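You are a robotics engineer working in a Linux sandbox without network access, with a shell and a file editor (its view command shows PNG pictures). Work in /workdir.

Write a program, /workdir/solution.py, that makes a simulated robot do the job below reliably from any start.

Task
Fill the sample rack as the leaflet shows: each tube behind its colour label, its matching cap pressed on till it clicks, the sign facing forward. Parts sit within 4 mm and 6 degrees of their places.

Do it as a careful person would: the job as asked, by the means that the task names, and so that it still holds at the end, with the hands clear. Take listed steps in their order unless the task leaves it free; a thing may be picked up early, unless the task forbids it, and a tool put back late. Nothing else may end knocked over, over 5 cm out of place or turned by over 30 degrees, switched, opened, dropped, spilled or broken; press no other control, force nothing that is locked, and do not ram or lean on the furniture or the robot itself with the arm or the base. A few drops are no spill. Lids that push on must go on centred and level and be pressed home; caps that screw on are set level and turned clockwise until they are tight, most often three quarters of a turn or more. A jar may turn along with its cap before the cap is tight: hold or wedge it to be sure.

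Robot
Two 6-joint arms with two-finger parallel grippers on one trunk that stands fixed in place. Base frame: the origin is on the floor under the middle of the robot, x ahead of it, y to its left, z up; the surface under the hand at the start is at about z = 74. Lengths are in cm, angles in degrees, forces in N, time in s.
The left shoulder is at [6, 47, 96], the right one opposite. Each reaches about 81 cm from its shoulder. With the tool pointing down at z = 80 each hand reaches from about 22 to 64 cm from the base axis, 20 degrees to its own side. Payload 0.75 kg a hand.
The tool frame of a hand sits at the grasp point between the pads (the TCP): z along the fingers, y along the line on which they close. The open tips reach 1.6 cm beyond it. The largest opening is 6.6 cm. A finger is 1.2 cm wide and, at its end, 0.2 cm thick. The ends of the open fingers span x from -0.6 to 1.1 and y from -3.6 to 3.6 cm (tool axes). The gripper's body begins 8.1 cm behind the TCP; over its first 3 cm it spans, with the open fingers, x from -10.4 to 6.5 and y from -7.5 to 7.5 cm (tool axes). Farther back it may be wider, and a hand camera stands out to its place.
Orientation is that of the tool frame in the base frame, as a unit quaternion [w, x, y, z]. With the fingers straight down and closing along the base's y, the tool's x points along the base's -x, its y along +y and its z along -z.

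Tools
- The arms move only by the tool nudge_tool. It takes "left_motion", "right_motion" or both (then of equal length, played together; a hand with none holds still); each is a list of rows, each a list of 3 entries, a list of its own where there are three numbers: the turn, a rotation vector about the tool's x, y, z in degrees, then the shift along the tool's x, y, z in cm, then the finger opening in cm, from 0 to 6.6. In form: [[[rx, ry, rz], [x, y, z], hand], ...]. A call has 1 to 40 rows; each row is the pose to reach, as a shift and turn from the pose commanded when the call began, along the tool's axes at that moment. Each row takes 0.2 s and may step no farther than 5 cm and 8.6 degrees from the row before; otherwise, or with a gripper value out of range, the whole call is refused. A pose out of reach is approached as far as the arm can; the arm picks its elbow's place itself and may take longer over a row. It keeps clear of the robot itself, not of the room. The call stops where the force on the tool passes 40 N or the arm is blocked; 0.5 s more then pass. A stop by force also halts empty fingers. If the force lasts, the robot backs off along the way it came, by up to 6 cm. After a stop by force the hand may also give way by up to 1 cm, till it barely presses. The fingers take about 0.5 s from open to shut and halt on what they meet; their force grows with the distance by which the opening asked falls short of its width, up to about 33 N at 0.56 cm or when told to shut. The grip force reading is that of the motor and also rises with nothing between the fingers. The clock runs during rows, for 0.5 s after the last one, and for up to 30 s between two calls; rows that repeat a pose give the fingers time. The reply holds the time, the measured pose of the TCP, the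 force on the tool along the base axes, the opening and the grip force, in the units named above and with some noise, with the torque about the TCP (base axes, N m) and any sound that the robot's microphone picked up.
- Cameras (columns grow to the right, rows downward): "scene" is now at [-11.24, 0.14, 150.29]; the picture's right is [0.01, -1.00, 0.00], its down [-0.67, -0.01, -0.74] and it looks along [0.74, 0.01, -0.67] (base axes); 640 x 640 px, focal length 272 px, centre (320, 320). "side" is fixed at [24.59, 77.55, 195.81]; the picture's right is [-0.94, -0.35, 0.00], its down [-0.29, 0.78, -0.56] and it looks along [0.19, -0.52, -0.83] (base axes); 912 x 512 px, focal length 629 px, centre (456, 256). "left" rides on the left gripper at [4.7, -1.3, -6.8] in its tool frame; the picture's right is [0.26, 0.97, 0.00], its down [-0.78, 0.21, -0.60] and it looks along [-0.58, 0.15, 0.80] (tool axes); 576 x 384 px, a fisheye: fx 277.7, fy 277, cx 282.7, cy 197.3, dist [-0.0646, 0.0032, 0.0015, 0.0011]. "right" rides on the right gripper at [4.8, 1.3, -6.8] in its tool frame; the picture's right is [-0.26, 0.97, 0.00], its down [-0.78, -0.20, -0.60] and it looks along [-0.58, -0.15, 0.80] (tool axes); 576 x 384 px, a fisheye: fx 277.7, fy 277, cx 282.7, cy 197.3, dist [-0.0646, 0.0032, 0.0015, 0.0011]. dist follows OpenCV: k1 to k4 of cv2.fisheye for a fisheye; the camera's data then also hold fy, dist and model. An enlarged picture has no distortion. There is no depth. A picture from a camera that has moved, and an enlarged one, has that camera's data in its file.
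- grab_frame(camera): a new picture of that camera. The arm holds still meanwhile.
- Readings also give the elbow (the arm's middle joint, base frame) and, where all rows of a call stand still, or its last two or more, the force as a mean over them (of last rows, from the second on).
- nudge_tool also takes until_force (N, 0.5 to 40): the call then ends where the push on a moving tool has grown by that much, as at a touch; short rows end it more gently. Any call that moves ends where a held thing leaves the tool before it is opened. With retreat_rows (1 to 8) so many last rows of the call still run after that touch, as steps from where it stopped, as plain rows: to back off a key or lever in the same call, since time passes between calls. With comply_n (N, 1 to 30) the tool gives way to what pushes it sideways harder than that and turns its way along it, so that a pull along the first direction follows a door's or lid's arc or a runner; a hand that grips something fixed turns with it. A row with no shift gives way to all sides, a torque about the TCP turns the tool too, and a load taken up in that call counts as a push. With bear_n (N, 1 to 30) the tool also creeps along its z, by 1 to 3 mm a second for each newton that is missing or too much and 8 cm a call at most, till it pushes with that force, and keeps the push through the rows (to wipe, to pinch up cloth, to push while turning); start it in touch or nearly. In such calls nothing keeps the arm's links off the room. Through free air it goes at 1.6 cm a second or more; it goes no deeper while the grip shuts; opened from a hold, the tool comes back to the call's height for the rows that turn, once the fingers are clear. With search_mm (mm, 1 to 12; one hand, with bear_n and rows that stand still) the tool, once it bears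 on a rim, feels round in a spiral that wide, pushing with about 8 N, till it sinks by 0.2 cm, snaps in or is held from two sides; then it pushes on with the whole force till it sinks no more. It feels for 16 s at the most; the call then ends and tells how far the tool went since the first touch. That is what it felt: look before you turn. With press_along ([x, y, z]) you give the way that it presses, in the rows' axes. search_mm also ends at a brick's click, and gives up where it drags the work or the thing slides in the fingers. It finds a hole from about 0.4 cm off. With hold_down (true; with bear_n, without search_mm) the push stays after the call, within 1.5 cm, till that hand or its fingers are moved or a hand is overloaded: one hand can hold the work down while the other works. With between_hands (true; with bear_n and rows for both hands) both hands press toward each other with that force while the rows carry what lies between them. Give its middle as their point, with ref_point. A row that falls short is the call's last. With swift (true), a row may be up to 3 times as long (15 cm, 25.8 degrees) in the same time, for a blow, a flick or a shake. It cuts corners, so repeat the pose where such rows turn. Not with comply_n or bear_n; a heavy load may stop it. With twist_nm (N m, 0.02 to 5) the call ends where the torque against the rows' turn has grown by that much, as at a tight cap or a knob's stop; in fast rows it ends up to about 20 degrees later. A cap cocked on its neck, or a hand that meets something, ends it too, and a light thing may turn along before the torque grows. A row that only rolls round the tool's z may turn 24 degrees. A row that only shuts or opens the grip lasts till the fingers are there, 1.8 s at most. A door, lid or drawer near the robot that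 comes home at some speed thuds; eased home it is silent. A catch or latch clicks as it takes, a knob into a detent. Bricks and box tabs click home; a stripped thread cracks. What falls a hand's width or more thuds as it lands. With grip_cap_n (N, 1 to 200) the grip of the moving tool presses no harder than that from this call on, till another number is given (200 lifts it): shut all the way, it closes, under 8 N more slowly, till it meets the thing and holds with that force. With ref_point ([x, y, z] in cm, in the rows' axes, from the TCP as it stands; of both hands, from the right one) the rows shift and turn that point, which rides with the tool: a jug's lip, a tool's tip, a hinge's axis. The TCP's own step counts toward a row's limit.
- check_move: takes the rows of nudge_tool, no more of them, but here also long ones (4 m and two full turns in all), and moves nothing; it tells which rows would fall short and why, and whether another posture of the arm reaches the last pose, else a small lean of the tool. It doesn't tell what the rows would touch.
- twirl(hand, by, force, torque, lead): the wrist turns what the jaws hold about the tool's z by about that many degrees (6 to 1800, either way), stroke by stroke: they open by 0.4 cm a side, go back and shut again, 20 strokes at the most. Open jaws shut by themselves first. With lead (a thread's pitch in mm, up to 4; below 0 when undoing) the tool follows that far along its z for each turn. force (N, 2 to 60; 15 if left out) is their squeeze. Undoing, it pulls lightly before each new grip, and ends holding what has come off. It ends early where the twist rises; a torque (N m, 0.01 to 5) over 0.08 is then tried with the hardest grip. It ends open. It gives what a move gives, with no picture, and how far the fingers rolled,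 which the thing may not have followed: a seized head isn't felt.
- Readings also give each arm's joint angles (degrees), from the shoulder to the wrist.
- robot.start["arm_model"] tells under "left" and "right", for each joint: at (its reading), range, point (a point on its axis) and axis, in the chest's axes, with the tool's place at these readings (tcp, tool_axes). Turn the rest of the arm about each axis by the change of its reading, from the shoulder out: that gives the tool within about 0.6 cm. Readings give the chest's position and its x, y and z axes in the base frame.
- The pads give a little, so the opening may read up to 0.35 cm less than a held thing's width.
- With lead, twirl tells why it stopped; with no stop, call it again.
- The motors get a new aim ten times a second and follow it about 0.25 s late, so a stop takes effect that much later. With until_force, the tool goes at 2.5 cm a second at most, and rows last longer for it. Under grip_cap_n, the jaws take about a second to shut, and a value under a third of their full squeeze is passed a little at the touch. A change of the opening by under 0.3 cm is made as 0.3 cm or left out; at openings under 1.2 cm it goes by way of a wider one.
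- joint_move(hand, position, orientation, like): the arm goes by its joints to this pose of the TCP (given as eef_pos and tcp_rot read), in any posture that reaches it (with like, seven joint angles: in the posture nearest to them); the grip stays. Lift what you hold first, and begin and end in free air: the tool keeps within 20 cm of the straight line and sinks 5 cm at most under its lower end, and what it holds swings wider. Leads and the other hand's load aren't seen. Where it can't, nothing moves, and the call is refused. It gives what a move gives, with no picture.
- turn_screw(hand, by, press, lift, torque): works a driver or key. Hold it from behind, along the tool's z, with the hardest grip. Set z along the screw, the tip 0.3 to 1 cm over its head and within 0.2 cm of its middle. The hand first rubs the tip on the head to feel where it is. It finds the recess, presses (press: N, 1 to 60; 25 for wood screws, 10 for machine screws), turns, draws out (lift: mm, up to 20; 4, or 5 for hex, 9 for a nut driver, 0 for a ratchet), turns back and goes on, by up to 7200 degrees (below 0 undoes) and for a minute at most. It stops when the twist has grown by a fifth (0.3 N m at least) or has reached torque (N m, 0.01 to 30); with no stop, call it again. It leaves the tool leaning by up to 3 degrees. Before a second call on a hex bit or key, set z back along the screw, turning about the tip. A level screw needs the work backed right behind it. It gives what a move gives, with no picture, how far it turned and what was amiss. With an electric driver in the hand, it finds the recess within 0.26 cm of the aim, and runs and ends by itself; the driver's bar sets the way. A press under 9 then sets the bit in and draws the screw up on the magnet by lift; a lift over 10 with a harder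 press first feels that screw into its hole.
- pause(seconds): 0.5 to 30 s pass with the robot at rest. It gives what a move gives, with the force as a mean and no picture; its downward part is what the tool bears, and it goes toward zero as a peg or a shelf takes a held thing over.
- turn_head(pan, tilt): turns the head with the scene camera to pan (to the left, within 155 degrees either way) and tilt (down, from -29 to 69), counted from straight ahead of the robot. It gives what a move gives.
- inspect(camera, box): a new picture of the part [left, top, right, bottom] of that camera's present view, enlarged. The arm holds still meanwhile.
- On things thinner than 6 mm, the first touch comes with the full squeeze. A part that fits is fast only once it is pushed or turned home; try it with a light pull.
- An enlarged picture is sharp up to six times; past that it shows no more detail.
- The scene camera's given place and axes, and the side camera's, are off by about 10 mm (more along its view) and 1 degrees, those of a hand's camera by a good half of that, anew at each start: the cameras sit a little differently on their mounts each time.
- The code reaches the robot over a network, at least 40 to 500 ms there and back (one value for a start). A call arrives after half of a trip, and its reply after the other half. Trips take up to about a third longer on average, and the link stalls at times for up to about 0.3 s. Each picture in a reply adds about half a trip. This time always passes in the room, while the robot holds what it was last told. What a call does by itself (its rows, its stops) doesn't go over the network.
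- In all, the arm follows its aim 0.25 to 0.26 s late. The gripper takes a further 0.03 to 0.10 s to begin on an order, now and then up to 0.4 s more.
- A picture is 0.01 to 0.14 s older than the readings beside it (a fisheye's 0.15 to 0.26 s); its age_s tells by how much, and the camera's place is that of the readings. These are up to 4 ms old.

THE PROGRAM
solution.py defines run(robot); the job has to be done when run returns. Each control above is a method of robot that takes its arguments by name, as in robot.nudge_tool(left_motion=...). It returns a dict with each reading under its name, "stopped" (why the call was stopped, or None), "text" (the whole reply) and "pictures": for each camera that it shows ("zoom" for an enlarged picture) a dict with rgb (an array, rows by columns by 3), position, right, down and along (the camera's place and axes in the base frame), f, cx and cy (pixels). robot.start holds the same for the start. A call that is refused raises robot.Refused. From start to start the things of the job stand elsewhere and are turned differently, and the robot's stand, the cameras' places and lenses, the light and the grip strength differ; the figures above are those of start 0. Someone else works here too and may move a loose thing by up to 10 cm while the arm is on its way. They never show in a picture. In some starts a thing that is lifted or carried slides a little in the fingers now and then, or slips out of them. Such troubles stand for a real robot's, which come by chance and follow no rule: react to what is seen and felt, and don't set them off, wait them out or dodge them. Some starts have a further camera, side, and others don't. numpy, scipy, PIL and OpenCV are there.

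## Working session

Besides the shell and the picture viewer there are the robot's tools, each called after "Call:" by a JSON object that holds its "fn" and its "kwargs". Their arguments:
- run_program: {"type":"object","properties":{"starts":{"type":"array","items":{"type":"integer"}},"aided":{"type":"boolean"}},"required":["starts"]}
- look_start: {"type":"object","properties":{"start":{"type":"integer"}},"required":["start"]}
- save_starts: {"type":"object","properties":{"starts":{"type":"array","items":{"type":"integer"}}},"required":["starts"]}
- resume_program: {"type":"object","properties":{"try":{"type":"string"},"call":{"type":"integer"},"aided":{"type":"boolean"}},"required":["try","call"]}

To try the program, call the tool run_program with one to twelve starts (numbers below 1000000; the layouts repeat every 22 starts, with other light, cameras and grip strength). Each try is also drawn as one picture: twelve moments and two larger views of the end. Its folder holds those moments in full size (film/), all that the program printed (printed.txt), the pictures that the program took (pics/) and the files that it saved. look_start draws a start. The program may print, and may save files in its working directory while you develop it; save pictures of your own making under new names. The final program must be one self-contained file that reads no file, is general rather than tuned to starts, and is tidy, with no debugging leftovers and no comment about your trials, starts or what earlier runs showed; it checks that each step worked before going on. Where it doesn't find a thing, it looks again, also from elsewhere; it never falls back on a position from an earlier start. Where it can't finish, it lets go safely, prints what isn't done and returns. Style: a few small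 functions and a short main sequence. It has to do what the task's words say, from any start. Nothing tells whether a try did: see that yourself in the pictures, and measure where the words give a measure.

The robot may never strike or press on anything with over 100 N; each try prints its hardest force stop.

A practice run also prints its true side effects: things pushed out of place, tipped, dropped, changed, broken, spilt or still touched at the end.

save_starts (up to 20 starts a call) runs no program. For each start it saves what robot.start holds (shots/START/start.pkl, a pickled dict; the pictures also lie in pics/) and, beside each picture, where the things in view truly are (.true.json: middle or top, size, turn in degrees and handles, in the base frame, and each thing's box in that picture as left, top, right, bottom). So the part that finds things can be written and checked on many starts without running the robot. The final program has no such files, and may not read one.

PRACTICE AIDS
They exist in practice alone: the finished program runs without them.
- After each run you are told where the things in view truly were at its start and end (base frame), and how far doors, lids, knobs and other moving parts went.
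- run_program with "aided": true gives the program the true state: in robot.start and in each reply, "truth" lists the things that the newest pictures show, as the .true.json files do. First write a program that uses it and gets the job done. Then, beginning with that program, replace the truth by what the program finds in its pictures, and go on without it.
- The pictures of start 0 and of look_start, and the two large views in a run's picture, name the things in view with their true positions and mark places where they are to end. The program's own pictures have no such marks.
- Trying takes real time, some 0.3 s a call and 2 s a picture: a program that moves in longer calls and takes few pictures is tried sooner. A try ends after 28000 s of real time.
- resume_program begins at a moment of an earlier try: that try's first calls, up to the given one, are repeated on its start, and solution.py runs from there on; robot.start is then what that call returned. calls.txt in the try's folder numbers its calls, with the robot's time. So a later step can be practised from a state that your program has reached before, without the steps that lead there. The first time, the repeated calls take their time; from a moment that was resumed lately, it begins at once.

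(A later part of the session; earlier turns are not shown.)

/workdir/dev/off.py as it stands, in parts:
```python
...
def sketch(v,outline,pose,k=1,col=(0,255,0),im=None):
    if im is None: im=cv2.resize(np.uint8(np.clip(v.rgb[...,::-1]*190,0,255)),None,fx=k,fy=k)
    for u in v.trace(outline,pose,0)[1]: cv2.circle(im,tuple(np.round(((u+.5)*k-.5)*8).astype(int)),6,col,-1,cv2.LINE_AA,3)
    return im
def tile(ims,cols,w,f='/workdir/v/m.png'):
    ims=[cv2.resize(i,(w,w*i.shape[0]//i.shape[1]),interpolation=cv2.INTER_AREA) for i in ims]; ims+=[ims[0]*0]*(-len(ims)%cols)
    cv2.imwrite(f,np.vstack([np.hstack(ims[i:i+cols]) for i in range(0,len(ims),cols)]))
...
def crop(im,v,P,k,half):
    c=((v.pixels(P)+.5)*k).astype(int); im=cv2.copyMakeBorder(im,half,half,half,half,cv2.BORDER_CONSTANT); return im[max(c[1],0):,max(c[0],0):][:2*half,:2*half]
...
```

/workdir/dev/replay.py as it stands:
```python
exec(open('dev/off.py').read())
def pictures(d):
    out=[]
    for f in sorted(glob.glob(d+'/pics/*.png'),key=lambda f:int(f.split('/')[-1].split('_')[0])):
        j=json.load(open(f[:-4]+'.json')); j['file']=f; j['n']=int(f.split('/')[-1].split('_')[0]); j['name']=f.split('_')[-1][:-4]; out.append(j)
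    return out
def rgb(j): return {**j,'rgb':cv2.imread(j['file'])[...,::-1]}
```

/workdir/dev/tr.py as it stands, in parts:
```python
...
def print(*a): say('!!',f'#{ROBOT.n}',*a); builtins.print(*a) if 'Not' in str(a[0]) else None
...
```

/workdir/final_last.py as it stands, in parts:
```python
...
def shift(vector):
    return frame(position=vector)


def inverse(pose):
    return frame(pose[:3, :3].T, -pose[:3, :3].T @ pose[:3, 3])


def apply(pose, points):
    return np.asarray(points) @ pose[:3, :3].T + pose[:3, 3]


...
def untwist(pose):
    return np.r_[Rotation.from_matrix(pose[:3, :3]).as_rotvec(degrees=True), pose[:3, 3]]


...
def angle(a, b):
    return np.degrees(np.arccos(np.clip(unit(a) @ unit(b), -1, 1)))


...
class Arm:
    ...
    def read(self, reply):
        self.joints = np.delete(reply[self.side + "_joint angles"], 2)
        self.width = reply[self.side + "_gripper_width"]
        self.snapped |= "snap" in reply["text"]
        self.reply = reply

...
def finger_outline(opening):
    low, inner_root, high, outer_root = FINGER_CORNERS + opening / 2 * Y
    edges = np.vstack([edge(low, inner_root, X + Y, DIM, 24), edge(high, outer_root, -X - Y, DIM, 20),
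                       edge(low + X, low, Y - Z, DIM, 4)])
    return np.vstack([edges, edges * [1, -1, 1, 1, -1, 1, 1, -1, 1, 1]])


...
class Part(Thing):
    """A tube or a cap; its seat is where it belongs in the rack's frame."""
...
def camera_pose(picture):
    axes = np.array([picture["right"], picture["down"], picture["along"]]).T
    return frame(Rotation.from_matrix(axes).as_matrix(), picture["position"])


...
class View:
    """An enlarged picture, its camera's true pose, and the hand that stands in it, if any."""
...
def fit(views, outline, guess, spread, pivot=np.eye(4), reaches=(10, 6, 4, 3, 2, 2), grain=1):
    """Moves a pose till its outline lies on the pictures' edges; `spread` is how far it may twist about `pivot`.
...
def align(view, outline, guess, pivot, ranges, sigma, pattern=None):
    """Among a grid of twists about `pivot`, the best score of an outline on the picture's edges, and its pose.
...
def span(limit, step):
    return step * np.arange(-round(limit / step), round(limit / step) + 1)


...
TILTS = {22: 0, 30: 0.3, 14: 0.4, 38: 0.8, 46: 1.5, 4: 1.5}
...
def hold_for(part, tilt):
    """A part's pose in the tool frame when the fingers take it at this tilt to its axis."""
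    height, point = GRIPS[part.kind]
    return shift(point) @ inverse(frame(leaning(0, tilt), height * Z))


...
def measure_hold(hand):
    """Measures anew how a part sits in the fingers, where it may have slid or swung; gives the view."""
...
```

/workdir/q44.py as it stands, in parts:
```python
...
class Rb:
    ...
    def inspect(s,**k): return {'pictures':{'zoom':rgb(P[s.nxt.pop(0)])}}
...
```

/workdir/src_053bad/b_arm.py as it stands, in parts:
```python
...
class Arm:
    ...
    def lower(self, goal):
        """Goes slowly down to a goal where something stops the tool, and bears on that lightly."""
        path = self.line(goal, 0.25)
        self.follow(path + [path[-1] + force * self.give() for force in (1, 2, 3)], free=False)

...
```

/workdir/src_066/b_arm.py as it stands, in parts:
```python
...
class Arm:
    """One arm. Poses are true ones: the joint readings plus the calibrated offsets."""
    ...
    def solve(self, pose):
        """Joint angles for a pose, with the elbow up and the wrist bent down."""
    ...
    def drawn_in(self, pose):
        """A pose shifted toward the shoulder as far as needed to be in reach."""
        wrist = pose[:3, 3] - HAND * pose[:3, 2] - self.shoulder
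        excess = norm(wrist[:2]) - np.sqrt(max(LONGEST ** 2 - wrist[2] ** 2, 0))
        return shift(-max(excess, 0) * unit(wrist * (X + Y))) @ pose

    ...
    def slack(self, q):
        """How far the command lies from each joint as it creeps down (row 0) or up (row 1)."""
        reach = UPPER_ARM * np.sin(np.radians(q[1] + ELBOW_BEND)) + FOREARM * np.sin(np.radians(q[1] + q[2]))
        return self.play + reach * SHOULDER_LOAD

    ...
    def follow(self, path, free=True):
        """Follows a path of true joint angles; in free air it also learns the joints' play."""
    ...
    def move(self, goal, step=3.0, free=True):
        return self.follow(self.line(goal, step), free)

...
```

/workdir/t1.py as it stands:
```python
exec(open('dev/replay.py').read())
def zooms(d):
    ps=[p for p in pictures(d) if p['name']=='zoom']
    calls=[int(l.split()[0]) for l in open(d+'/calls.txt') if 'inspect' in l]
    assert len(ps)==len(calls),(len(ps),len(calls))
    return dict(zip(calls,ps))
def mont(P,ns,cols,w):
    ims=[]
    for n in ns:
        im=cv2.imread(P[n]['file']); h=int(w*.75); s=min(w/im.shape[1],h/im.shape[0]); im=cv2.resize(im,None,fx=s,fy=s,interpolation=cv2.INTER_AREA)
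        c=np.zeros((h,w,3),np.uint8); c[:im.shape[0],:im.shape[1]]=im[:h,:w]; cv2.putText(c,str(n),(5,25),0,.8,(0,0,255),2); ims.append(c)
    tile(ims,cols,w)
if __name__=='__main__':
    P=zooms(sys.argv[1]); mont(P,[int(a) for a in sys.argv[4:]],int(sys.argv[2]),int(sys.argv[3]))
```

View /workdir/v/ends066.png

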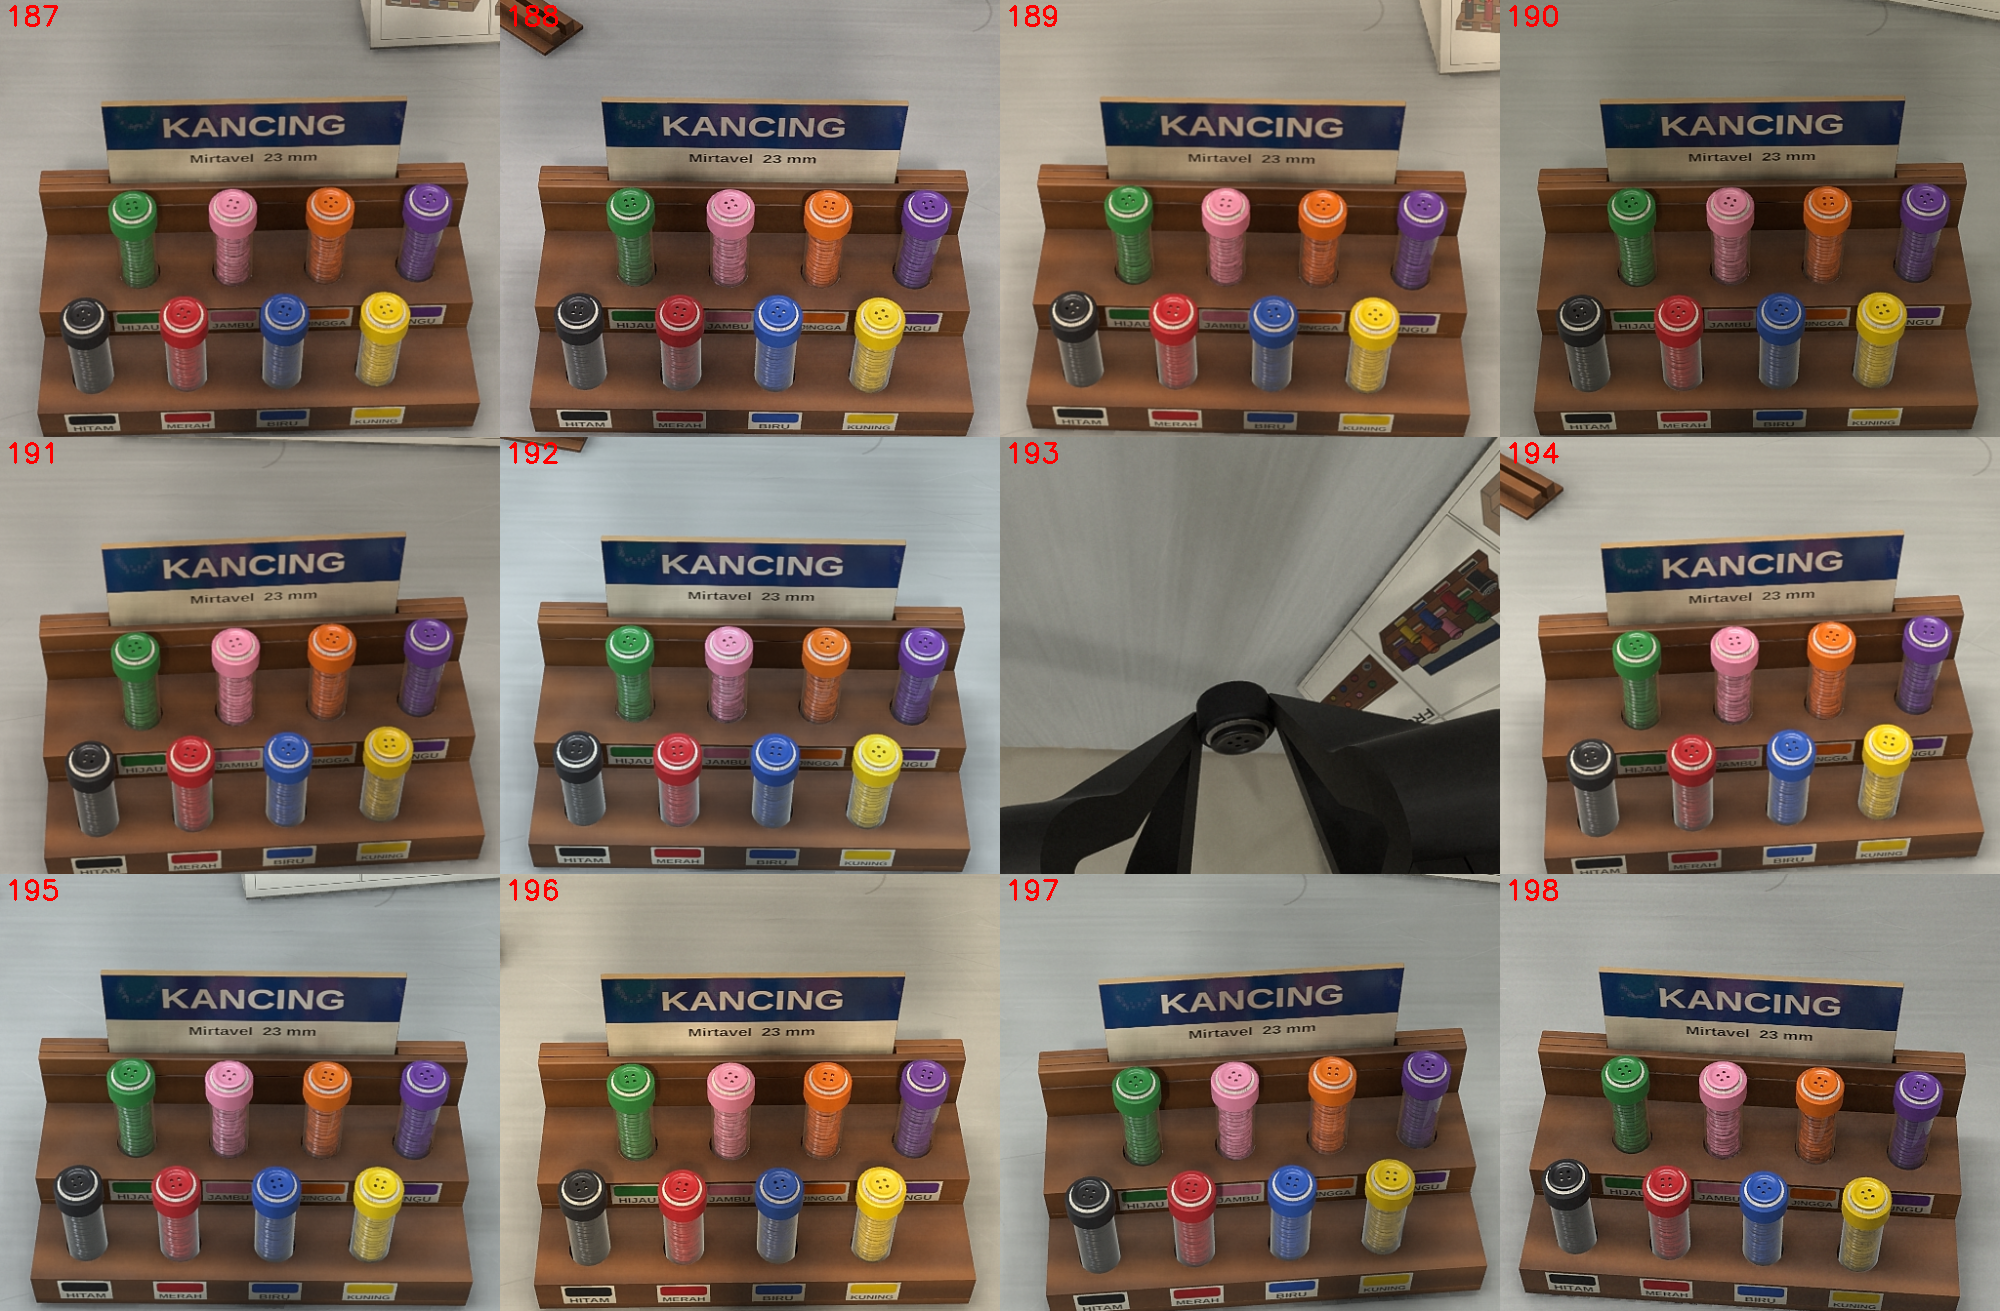

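```bash
cd /workdir && python t1.py runs/066_start193 4 500 462 468 472 474 484 490 584 597 599 619 633 656
```

```text
(no output)
```

View /workdir/v/m.png

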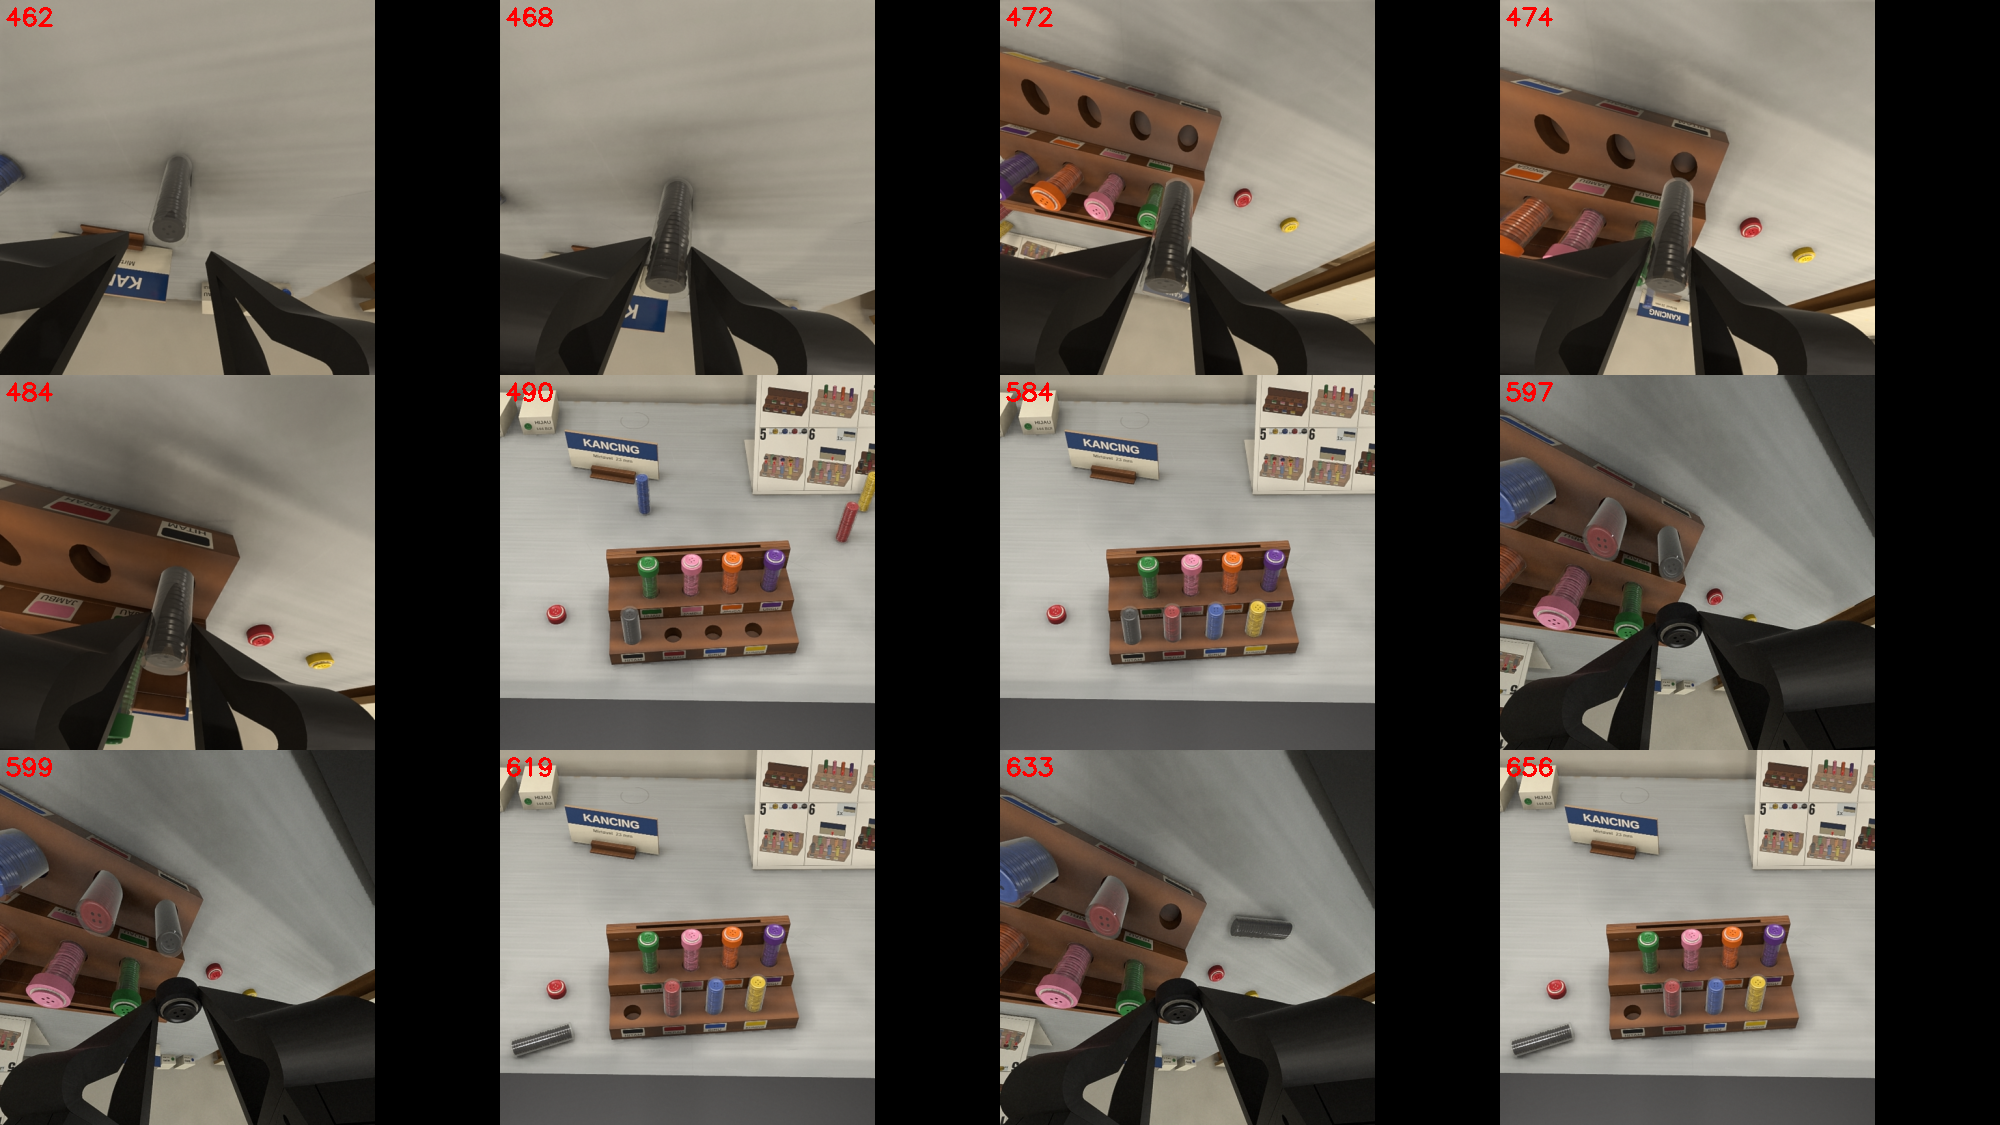

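```bash
cd /workdir && sed -n '599,612p' runs/066_start193/calls.txt | tr '\n' ';'; python t1.py runs/066_start193 3 620 594 599 611; for d in runs/0[56]*_start*; do if [ -f $d/out.txt ] && grep -aq "cap does not go home" $d/out.txt; then echo "== $d"; grep -a -B7 "cap does not go home" $d/out.txt | grep -a " in \| press \|hover\|go home" | cut -c1-130 | head -9; fi; done | head -90
```

```text
599 1012.7 s inspect;600 1015.0 s nudge_tool;601 1016.6 s nudge_tool;602 1018.0 s nudge_tool;603 1019.4 s nudge_tool;604 1026.4 s nudge_tool;605 1027.6 s nudge_tool;606 1029.0 s nudge_tool;607 1030.2 s nudge_tool;608 1032.6 s nudge_tool;609 1033.6 s joint_move;610 1038.1 s nudge_tool;611 1038.3 s inspect;612 1040.8 s nudge_tool;== runs/050_start82
#512 in [0.55 0.05 1.09] lean 2 true [0.18 0.18 1.25] tilt 7 [9.6, -14.3, 8.3]  
#523 hover [0.11 0.51 2.22] lean 20 true [0.19 0.73 2.21] tilt 21 [6.6, -8.4, -3.0]  
#524 in [0.61 -0.49 0.86] lean 2 true [0.70 -0.40 1.05] tilt 8 [2.4, -10.0, 20.6]  
!! #524 the pink cap does not go home
== runs/052_start107
#564 press [0.22 -0.23 0.20] lean 0  [5.3, -10.6, 31.0]  
#568 press [0.34 -0.24 0.35] lean 0  [-3.7, 3.9, 4.8]  
#569 press [0.22 -0.15 0.27] lean 0  [7.1, -13.5, 14.4]  
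#570 press [0.19 -0.12 0.31] lean 0  [-1.1, -2.3, 15.9]  
#571 press [0.09 -0.14 0.27] lean 0  [-4.0, 2.3, 20.2]  
#572 press [0.08 -0.14 0.22] lean 0  [-2.0, -1.2, 27.9]  
#573 press [0.16 -0.05 0.10] lean 0  [-2.8, -1.7, 33.0]  
!! #576 the orange cap does not go home
== runs/052_start109
#491 in [0.33 0.57 1.13] lean 2 true [0.04 0.33 1.05] tilt 3 [8.3, 17.8, 8.7]  
#499 hover [-0.06 -0.59 2.07] lean 20 true [0.08 -0.86 2.01] tilt 21 [4.5, 5.4, 4.6]  
#500 in [0.43 0.37 1.24] lean 3 true [0.47 0.29 1.15] tilt 2 [4.4, 11.8, 10.0]  
!! #500 the green cap does not go home
== runs/054_start123
#582 hover [-0.04 -0.59 1.96] lean 20 true [0.25 -0.61 2.01] tilt 20 [1.5, 3.1, 4.6]  
#583 in [0.27 0.25 0.57] lean 1 true [0.46 0.22 0.65] tilt 15 [3.4, 13.1, 3.8]  
!! #583 the black cap does not go home
== runs/054_start126
#713 hover [0.02 -0.71 2.26] lean 20 true [-0.00 -0.51 2.31] tilt 20 [2.2, -9.2, -1.9]  
#714 in [0.82 -0.11 1.05] lean 2 true [0.76 0.01 1.05] tilt 6 [-3.8, 11.6, 10.9]  
!! #714 the yellow cap does not go home
== runs/063_start112
#695 hover [-0.15 -0.49 2.26] lean 20  [0.6, -0.1, -3.6]  
#696 in [0.49 0.22 1.48] lean 2  [5.8, 19.7, 8.0]  
!! #696 the black cap does not go home
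```

View /workdir/v/m.png

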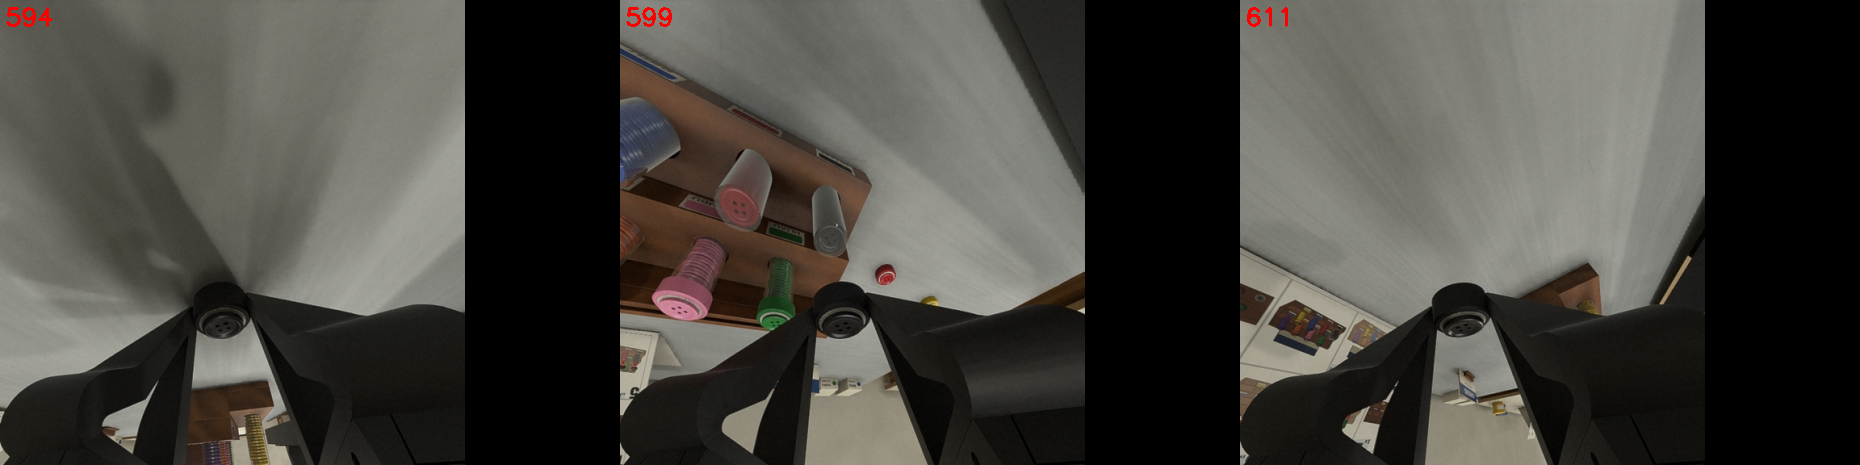

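```bash
cd /workdir && cat src/g_bench.py | sed -n 1,191p && cat > solution.py <<'EOF'
import numpy as np
from scipy.spatial.transform import Rotation
def run(robot):
    r=robot.start
    def show(r): print(r['right_eef_pos'],r['right_ft_force'],r['right_gripper_width'],r['stopped'],[l for l in r['text'].split('\n') if 'sound' in l.lower() or 'heard' in l.lower()])
    def look():
        robot.inspect(camera='right',box=[170,60,410,240]); robot.inspect(camera='scene',box=[240,270,330,370])
    show(r); look()
    w,x,y,z=r['right_tcp_rot']; up=Rotation.from_quat([x,y,z,w]).as_matrix().T@[0,0,1]
    for d in (1,1,1,1,2):
        r=robot.nudge_tool(right_motion=[[[0,0,0],(up*d).tolist(),0]]*2); show(r); look()
EOF
```

```text
# ---------------------------------------------------------------- the bench

SPOTS = np.array([(x, y, TABLE) for x in np.arange(20, 78, 0.7) for y in np.arange(-62, 62.1, 0.7)])
LOOKOUTS = [(36, 36), (36, 14), (52, 32), (28, 50), (44, 4)]


def nearness(pose):
    return 0 if pose is None else 0.5 * np.exp(-(norm(SPOTS - pose[:3, 3]) / 2) ** 2)


class Bench:
    """The robot, what it knows of the things on the table, and its ways of looking again."""

    def __init__(self, robot):
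        self.robot, self.hands, self.head = robot, [Hand(robot, "left"), Hand(robot, "right")], Head(robot)
        self.rack = Thing("rack", RACK_BLOCKS)
        self.sign = Thing("sign", [[(-10, -0.25, 0), (10, 0.25, 9.5)]])
        self.foot = Thing("sign's foot", [[(-5, -2, -0.5), (5, 2, 1.5)]])
        self.tubes, self.caps = ([Part(colour, kind) for colour in COLOURS] for kind in SHAPES)
        self.stations, self.views, self.keep_free = [], [], np.empty((0, 3))

    def things(self, *without):
        """The things whose place is known and that no hand holds."""
        absent = [*without, *(hand.load for hand in self.hands)]
        return [thing for thing in [self.rack, self.sign, self.foot, *self.tubes, *self.caps]
                if thing.pose is not None and thing not in absent]

    def loose(self, parts):
        return [part for part in parts if not part.done and all(part is not hand.load for hand in self.hands)]

    def set_rack(self, pose):
        for thing in self.things():
            if thing.done:
                thing.pose = pose @ inverse(self.rack.pose) @ thing.pose
        self.rack.pose = pose

    def rack_edges(self, eye):
        """The rack's outline without what the other things hide of it."""
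        edges, local = rack_outline(eye), inverse(self.rack.pose)
        placed = [(thing.pose, thing) for thing in self.things(self.rack)]
        placed += [(hand.pose @ hand.hold, hand.load) for hand in self.hands if hand.load]
        corners = np.reshape([apply(local @ pose, thing.hull()) for pose, thing in placed], (-1, 8, 3))
        return edges[~crosses(np.stack([corners.min(1), corners.max(1)], 1), edges[:, :3], eye)]

    def rack_from(self, view, least=0.4):
        """The rack's pose as a close view shows it, which makes up for the error of that camera's pose."""
        pose, support, _ = fit([view], self.rack_edges, self.rack.pose, [0.5, 0.5, 2, 1, 1, 0.3],
                               reaches=(16, 10, 6, 4, 3, 2))
        trace('rack', pose, support)
        if support < least:
            raise self.rack.doubt("is not where it was")
        return pose

    def raised(self, hand, pose):
        """A pose lifted till the hand and its load clear everything on the table."""
        points = hand.points(hand.opening)
        if hand.load:
            points = np.vstack([points, apply(hand.hold, hand.load.hull())])
        top = max([TABLE + 12] + [apply(thing.pose, thing.hull())[:, 2].max() for thing in self.things()])
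        return hand.drawn_in(shift(max(top + 2.5 - apply(pose, points)[:, 2].min(), 0) * Z) @ pose)

    def rise(self, hand):
        above = self.raised(hand, hand.pose)
        if above[2, 3] > hand.pose[2, 3] + 0.5:
            heights = np.linspace(0, above[2, 3] - hand.pose[2, 3], 7)[1:]
            hand.follow([hand.solve(hand.drawn_in(shift(height * Z) @ hand.pose)) for height in heights])
        if hand.adrift:
            hand.anchor()

    def go_above(self, hand, pose):
        self.rise(hand)
        hand.travel(self.raised(hand, pose))

    def park(self, *hands):
        for hand in hands or self.hands:
            home = frame(leaning(0, 0), [28, 47 * hand.sign, 106])
            if norm(hand.pose[:3, 3] - home[:3, 3]) > 3:
                self.go_above(hand, home)

    def overviews(self):
        """Views of the table from the head, then from more and more places of the hands."""
        self.park()
        for y in (0, 32, -32):
            yield self.head.look(np.array([47, y, 77]), 34)
        for (x, y), hand in itertools.product(LOOKOUTS, self.hands):
            place = np.array([x, hand.sign * y, 102])
            self.go_above(hand, frame(leaning(bearing(place - hand.shoulder), 20), place))
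            view = hand.look(FINGERS)
            self.park()
            yield view

    def find_rack(self, view):
        known = self.rack.pose is not None
        outline = self.rack_edges if known else rack_outline
        pose, support = fit([view], outline, self.rack.pose, ON_TABLE)[:2] if known else (None, 0)
        trace('track', support)
        if support < 0.7:
            found = search_table(view, outline, np.array([48, 0, TABLE]), (22, 24), range(0, 360, 8), 2)
            pose, support = found if found[1] > support + 0.1 else (pose, support)
            trace('search', found[1])
        if support > 0.5 and view.sees(pose[:3, 3]):
            self.set_rack(pose)
            return True
        return False

    def find_sign(self, view):
        pose, support = (None, 0) if self.sign.pose is None else fit([view], sign_outline, self.sign.pose, ON_TABLE)[:2]
        if support < 0.5:
            centre = np.array([60, 0, TABLE + 0.5])
            pose, support = search_table(view, sign_outline, centre, (24, 58), range(-170, -9, 8))
        if support > 0.5:
            self.sign.pose = self.foot.pose = pose
        return support > 0.5

    def find_parts(self, views):
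        """Places every loose part where these views show it; its last place counts for, doubted ones against."""
        for parts in filter(None, (self.loose(self.tubes), self.loose(self.caps))):
            pixels = [probes(view, parts[0], SPOTS + parts[0].height / 2 * Z, Z) for view in views]
            for part in parts:
                others = [self.rack, self.foot] + [self.sign, self.tubes[part.layer]] * (part.kind == "cap")
                alike = [apply(thing.pose, thing.hull()) for thing in self.things() if thing in others]
                score = sum(evidence(view, part, spots, alike) for view, spots in zip(views, pixels))
                score += nearness(part.pose) - sum(map(nearness, part.doubts))
                part.pose = shift(SPOTS[score.argmax()]) if score.max() > 0.4 else None

    def in_place(self, part, view):
        """Whether a view shows a part at its seat in the rack, which then counts as done."""
        def outline(eye):
            edges = part.outline(eye, {ORANGE: VIVID_ORANGE})
            return edges[~crosses(RACK_BLOCKS - part.seat, edges[:, :3], eye)]

        seat = self.rack.pose @ shift(part.seat)
        pose, support, _ = fit([view], outline, seat, [0, 0, 0, 0.3, 0.3, 0.3], reaches=(5, 3, 2, 2), grain=2)
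        trace('seated', part, pose, support, seat)
        part.done = support > 0.55 and norm((pose - seat)[:3, 3]) < 0.7
        part.pose = seat if part.done else None
        return part.done

    def survey(self):
        """Looks till the rack, the sign and all loose parts are found."""
        self.views, rack, sign = [], False, self.sign.done or any(hand.load is self.sign for hand in self.hands)
        for view in self.overviews():
            self.views.append(view)
            rack = rack or self.find_rack(view)
            sign = sign or len(self.views) > 1 and self.find_sign(view)
            for part in self.loose(self.tubes + self.caps):
                if rack and part.pose is None and part.seat is not None:
                    self.in_place(part, view)
            if rack and sign and len(self.views) > 2:
                self.find_parts(self.views[1:])
                if all(part.pose is not None for part in self.tubes + self.caps):
                    return
        missing = [part for part in self.tubes + self.caps if part.pose is None]
        for part in missing:
            part.doubts = []
        names = "rack" if not rack else "sign" if not sign else ", ".join(part.name for part in missing)
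        raise Mishap(f"could not find the {names}")

    def calibrate(self, count):
        """Sets the arms' joint offsets and the head camera's pose from views of the rack where it stands."""
        if not any(self.find_rack(view) for view in self.overviews()):
            raise Mishap("could not find the rack")
        rack, station = self.rack.pose, len(self.stations)
        self.stations.append(rack)
        for hand in self.hands:
            for pose in hand.viewpoints(rack[:3, 3] + 5 * Z, count):
                self.go_above(hand, pose)
                hand.sight(rack, station)
            self.park()
        self.stations = calibrate(self.hands, self.stations)
        self.head.adjust(self.head.look(rack[:3, 3] + 5 * Z, 24), rack, self.stations[-1])
        self.set_rack(self.stations[-1])
        trace('sightings', *[len(hand.sightings) for hand in self.hands])
        if min(len(hand.sightings) for hand in self.hands) < 6:
            raise Mishap("the hands have seen too little of the rack")

    def read_labels(self):
        """Gives each tube and cap its seat behind the label of its colour."""
        swatches = apply(self.rack.pose, LABELS[:, None] + lattice([(-0.8, 0, 0.3), (0.8, 0, 0.7)], 0.4))
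        shares = np.zeros((len(COLOURS), len(HOLES)))
        for view in self.overviews():
            shown = [(sample(layer, view.pixels(swatches)) * view.sees(swatches)).mean(1) for layer in view.layers]
            shares = np.maximum(shares, shown[:len(COLOURS)])
            colours, holes = linear_sum_assignment(-shares)
            if shares[colours, holes].min() > 0.4:
                for part in self.tubes + self.caps:
                    part.seat = HOLES[holes[part.layer]] + SEAT_HEIGHTS[part.kind] * Z
                return
        raise Mishap("could not read the rack's labels")
```

Call:
{"fn": "resume_program", "kwargs": {"try": "066_start193", "call": 607}}

```text
start 193: the program ran to its end; ended at 1042 s after 17 calls; force stops 0; side effects: bt black cap is still touched; picture: runs/067_start193/film.png
truly, at the start (base frame, cm): sample rack middle [58.6, -10.2, 79.9], turned -87.0 degrees; black button tube middle [64.3, 28.5, 78.8], turned -153.0 degrees; red button tube middle [56.1, -29.7, 78.8], turned -88.0 degrees; blue button tube middle [63.0, 9.7, 78.8], turned 66.0 degrees; yellow button tube middle [64.8, -35.7, 78.8], turned -64.0 degrees; green button tube middle [59.1, 18.6, 78.8], turned -75.0 degrees; pink button tube middle [55.7, -44.9, 78.8], turned -98.0 degrees; orange button tube middle [53.1, 13.0, 78.8], turned 40.0 degrees; purple button tube middle [56.4, -38.8, 78.8], turned -123.0 degrees; header sign middle [74.6, 16.9, 79.2], turned -102.0 degrees; black tube cap middle [36.4, -34.2, 75.0], turned 108.0 degrees; red tube cap middle [36.9, 22.9, 75.0], turned -31.0 degrees; blue tube cap middle [32.9, -47.4, 75.0], turned -172.0 degrees; yellow tube cap middle [39.9, 7.1, 75.0], turned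 -74.0 degrees; green tube cap middle [43.9, -21.0, 75.0], turned 94.0 degrees; pink tube cap middle [44.6, 15.4, 75.0], turned -43.0 degrees
truly, at the end (base frame, cm): sample rack middle [36.3, -1.8, 79.9], turned -85.0 degrees; black button tube middle [30.9, 9.2, 79.8], turned -133.0 degrees; red button tube middle [31.5, 2.8, 79.8], turned -78.0 degrees; blue button tube middle [31.9, -3.8, 79.8], turned 94.0 degrees; yellow button tube middle [32.5, -10.2, 79.8], turned -44.0 degrees; green button tube middle [37.4, 6.6, 83.0], turned -50.0 degrees; pink button tube middle [38.0, -0.1, 83.0], turned -97.0 degrees; orange button tube middle [38.7, -6.4, 83.0], turned 85.0 degrees; purple button tube middle [39.3, -13.0, 83.0], turned -102.0 degrees; header sign middle [74.6, 16.9, 79.2], turned -102.0 degrees; black tube cap middle [30.9, 9.2, 89.4], turned 52.0 degrees; red tube cap middle [36.9, 22.9, 75.0], turned -31.0 degrees; blue tube cap middle [32.9, -47.4, 75.0], turned -172.0 degrees; yellow tube cap middle [39.1, 36.7, 75.0], turned 16.0 degrees; green tube cap middle [37.4, 6.6, 87.6], turned 25.0 degrees; pink tube cap middle [38.0, -0.1, 87.6], turned -55.0 degrees
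[29.85, 10.79, 86.54] [1.5, 4.4, -1.8] 3.0 None []
[29.75, 10.57, 86.51] [-0.9, -3.1, -5.3] 3.0 None []
[29.71, 10.32, 86.87] [0.5, 0.7, -7.8] 3.0 None []
[29.75, 10.4, 87.84] [-1.3, 0.2, -7.2] 3.0 None []
[29.79, 10.37, 88.97] [0.3, -0.6, -6.2] 3.0 None []
[29.81, 10.39, 91.07] [-0.5, -0.3, -7.0] 3.0 None []
```

```bash
cd /workdir && cp solution.py probe193.py && cp final_066.py solution.py && ls runs | tail -1 && ls runs/$(ls runs | tail -1)/pics | tail -16 | tr '\n' ' '
```

```text
067_start193
672_zoom.json 672_zoom.png 673_zoom.json 673_zoom.png 675_zoom.json 675_zoom.png 676_zoom.json 676_zoom.png 678_zoom.json 678_zoom.png 679_zoom.json 679_zoom.png 681_zoom.json 681_zoom.png 682_zoom.json 682_zoom.png 
```

```bash
cd /workdir && cmp solution.py final_066.py && echo restored && python - <<'EOF'
import glob,cv2,numpy as np
fs=sorted(glob.glob('runs/067_start193/pics/*_zoom.png'),key=lambda f:int(f.split('/')[-1].split('_')[0]))[-12:]
ims=[cv2.resize(cv2.imread(f),(330,330)) for f in fs]
ims=[np.uint8(255*(i/255.)**.6) for i in ims]
cv2.imwrite('v/m.png',np.vstack([np.hstack(ims[0::2]),np.hstack(ims[1::2])]))
EOF
```

```text
restored
```

View /workdir/v/m.png

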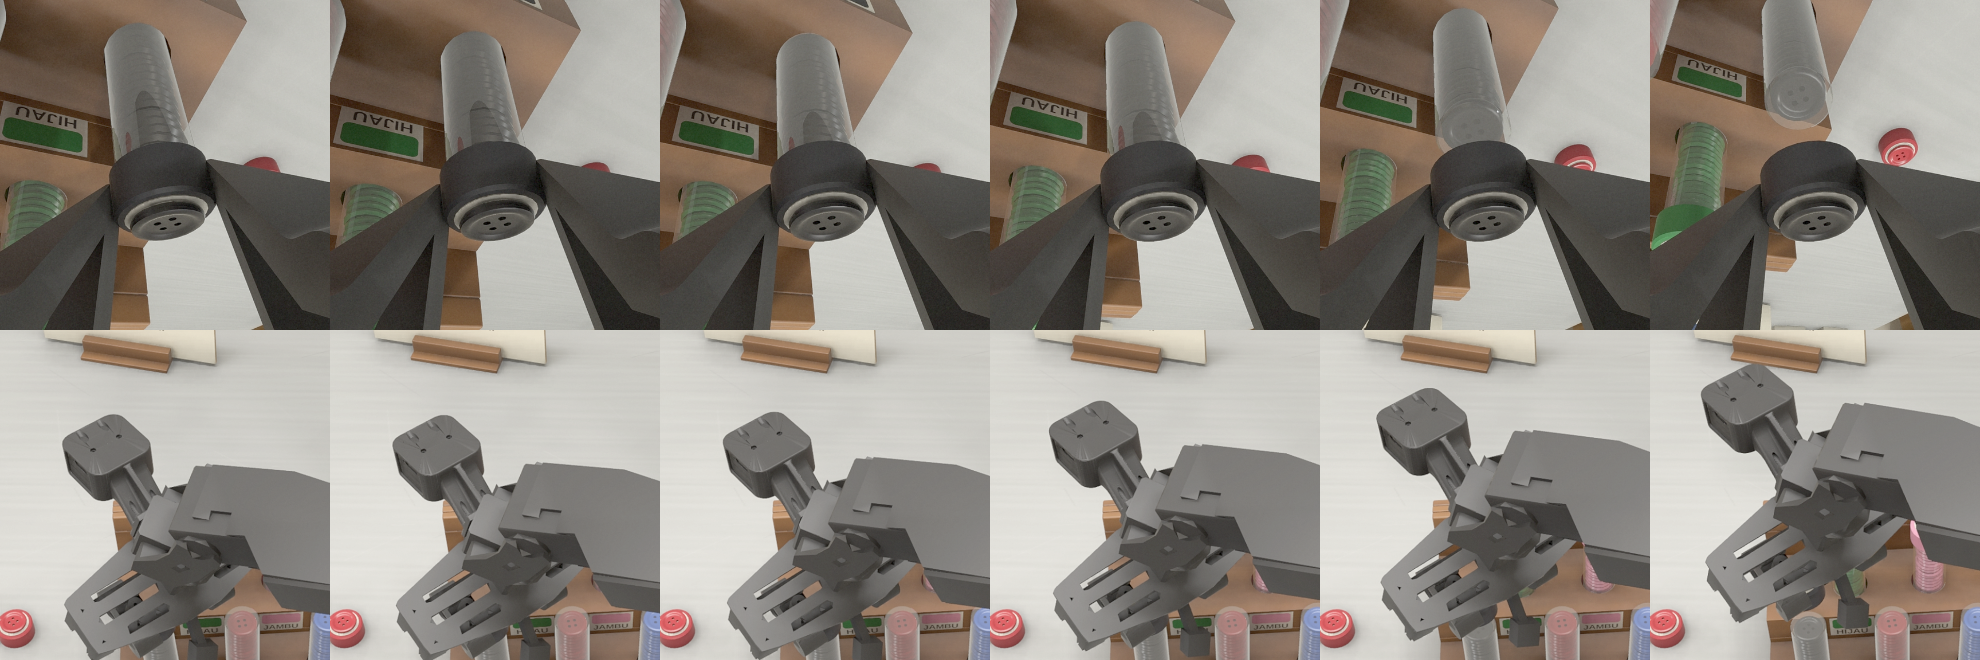

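```bash
cd /workdir && cat > w12.py <<'EOF'
exec(open('t1.py').read().split("if __name")[0])
d=sys.argv[1]; P=zooms(d); side='right'; A=R
nom=inverse(A.pose)@camera_pose(_r.start['pictures'][side])
def view_of(n,mount,white=None,width=6.6):
    p=rgb(P[n]); pose=camera_pose(p)@inverse(nom)
    return View(p,pose@mount,white,pose,width),pose
first=sorted(P)[1]; v,pose=view_of(first,nom); v.hand=None; edges=finger_outline(6.6)
g=align(v,lambda e:edges,pose,nom,[0,0,0,span(2.1,.15),span(2.1,.15),span(3.6,.2)],3)[1]
tool,s,_=fit([v],lambda e:edges,g,np.ones(6)); mount=inverse(tool)@v.pose; print('mount',s); white=v.white
def trace(tag,h,pose,sup,g): print(n,untwist(inverse(h.pose@h.first_hold@shift(Z))@pose@shift(Z))[[1,3,5]],round(sup,2))
ims=[]
for grp in sys.argv[2:]:
    h=None
    for n in map(int,grp.split(',')):
        v,pose=view_of(n,mount,white,3.0)
        if h is None:
            t=angle(pose[:3,2],-Z); tilt=min(TILTS,key=lambda k:abs(k-t)); print('tilt',round(t),tilt); pt=Part('black','cap'); h=types.SimpleNamespace(load=pt,first_hold=hold_for(pt,tilt),pattern=None)
        h.pose=pose; h.look=lambda:v; measure_hold(h)
        im=sketch(v,pt.outline,pose@h.first_hold,3,(0,0,255)); im=sketch(v,pt.outline,pose@h.hold,3,im=im); ims.append(crop(im,v,apply(pose@h.first_hold,Z),3,200))
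tile(ims,6,320)
EOF
python w12.py runs/066_start193 594,597,599 629,633,635 666,669,671 705,709,711; grep -ah "hold . black cap" runs/0[56]*/out.txt | sed 's/.*fit \[//; s/\] sup//' | awk '{z=$3; b=(z<-0.6)?"a<-0.6":(z<-0.3)?"b<-0.3":(z<0.3)?"c~0":"d>0.3"; c[b]++} END{for(k in c) print k,c[k]}' | sort; grep -ah "hold . .* cap" runs/0[56]*/out.txt | grep -v black | sed 's/.*fit \[//; s/\] sup//' | awk '{z=$3; b=(z<-0.6)?"a<-0.6":(z<-0.3)?"b<-0.3":(z<0.3)?"c~0":"d>0.3"; c[b]++} END{for(k in c) print k,c[k]}' | sort
```

```text
mount 1.0
tilt 19 22
594 [-0.08  0.03  0.07] 0.6
597 [-0.05  0.01  0.11] 0.5
599 [-0.03  0.01  0.12] 0.47
tilt 20 22
629 [-0.14  0.03  0.21] 0.72
633 [-0.09  0.    0.21] 0.48
635 [-0.12  0.    0.2 ] 0.52
tilt 24 22
666 [0.21 0.01 0.12] 0.93
669 [0.14 0.11 0.09] 0.83
671 [0.28 0.11 0.09] 0.87
tilt 23 22
705 [ 0.11 -0.09 -0.01] 0.83
709 [ 0.06  0.09 -0.08] 0.87
711 [ 0.26  0.13 -0.13] 0.9
a<-0.6 1
b<-0.3 12
c~0 238
d>0.3 4
a<-0.6 1
b<-0.3 41
c~0 1622
d>0.3 7
```

View /workdir/v/m.png

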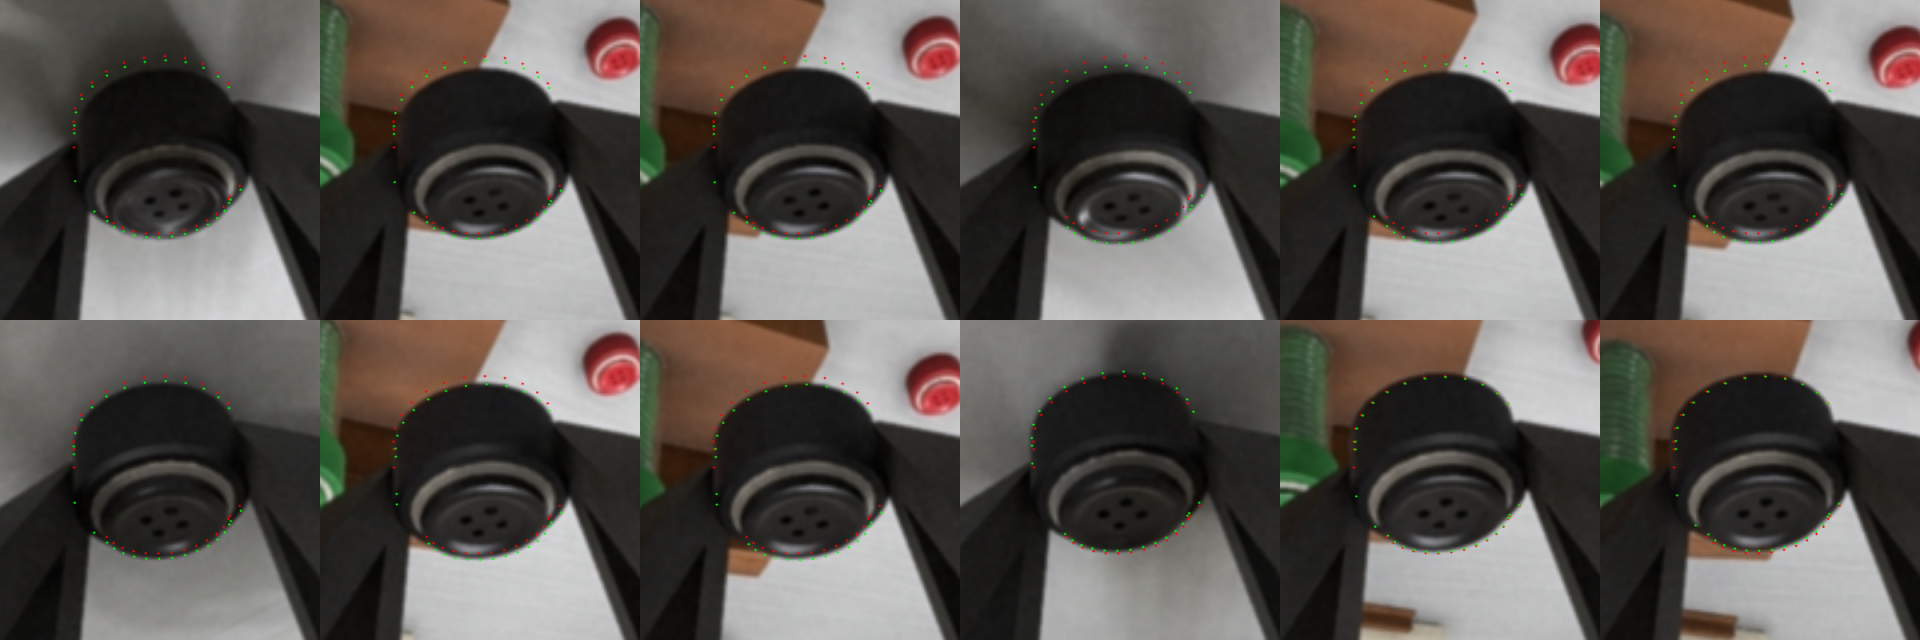

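```bash
cd /workdir && cat > probe_tail.py <<'EOF'

def run(robot):
    h=Arm(robot,'right'); h.aim=h.joints+h.slack(h.joints).mean(0); h.opening=0
    if SLOW: h.move(shift(3*Z)@h.pose,0.2,free=False)
    h.follow([h.solve(h.drawn_in(shift(z*Z)@h.pose)) for z in np.linspace(0,10,7)[1:]],free=False)
    robot.pause(seconds=1); robot.inspect(camera='scene',box=[220,270,340,390]); print(h.pose[:3,3])
EOF
(cat src/a_geometry.py src/b_arm.py probe_tail.py; echo "SLOW=False") > solution.py
```

```text
(no output)
```

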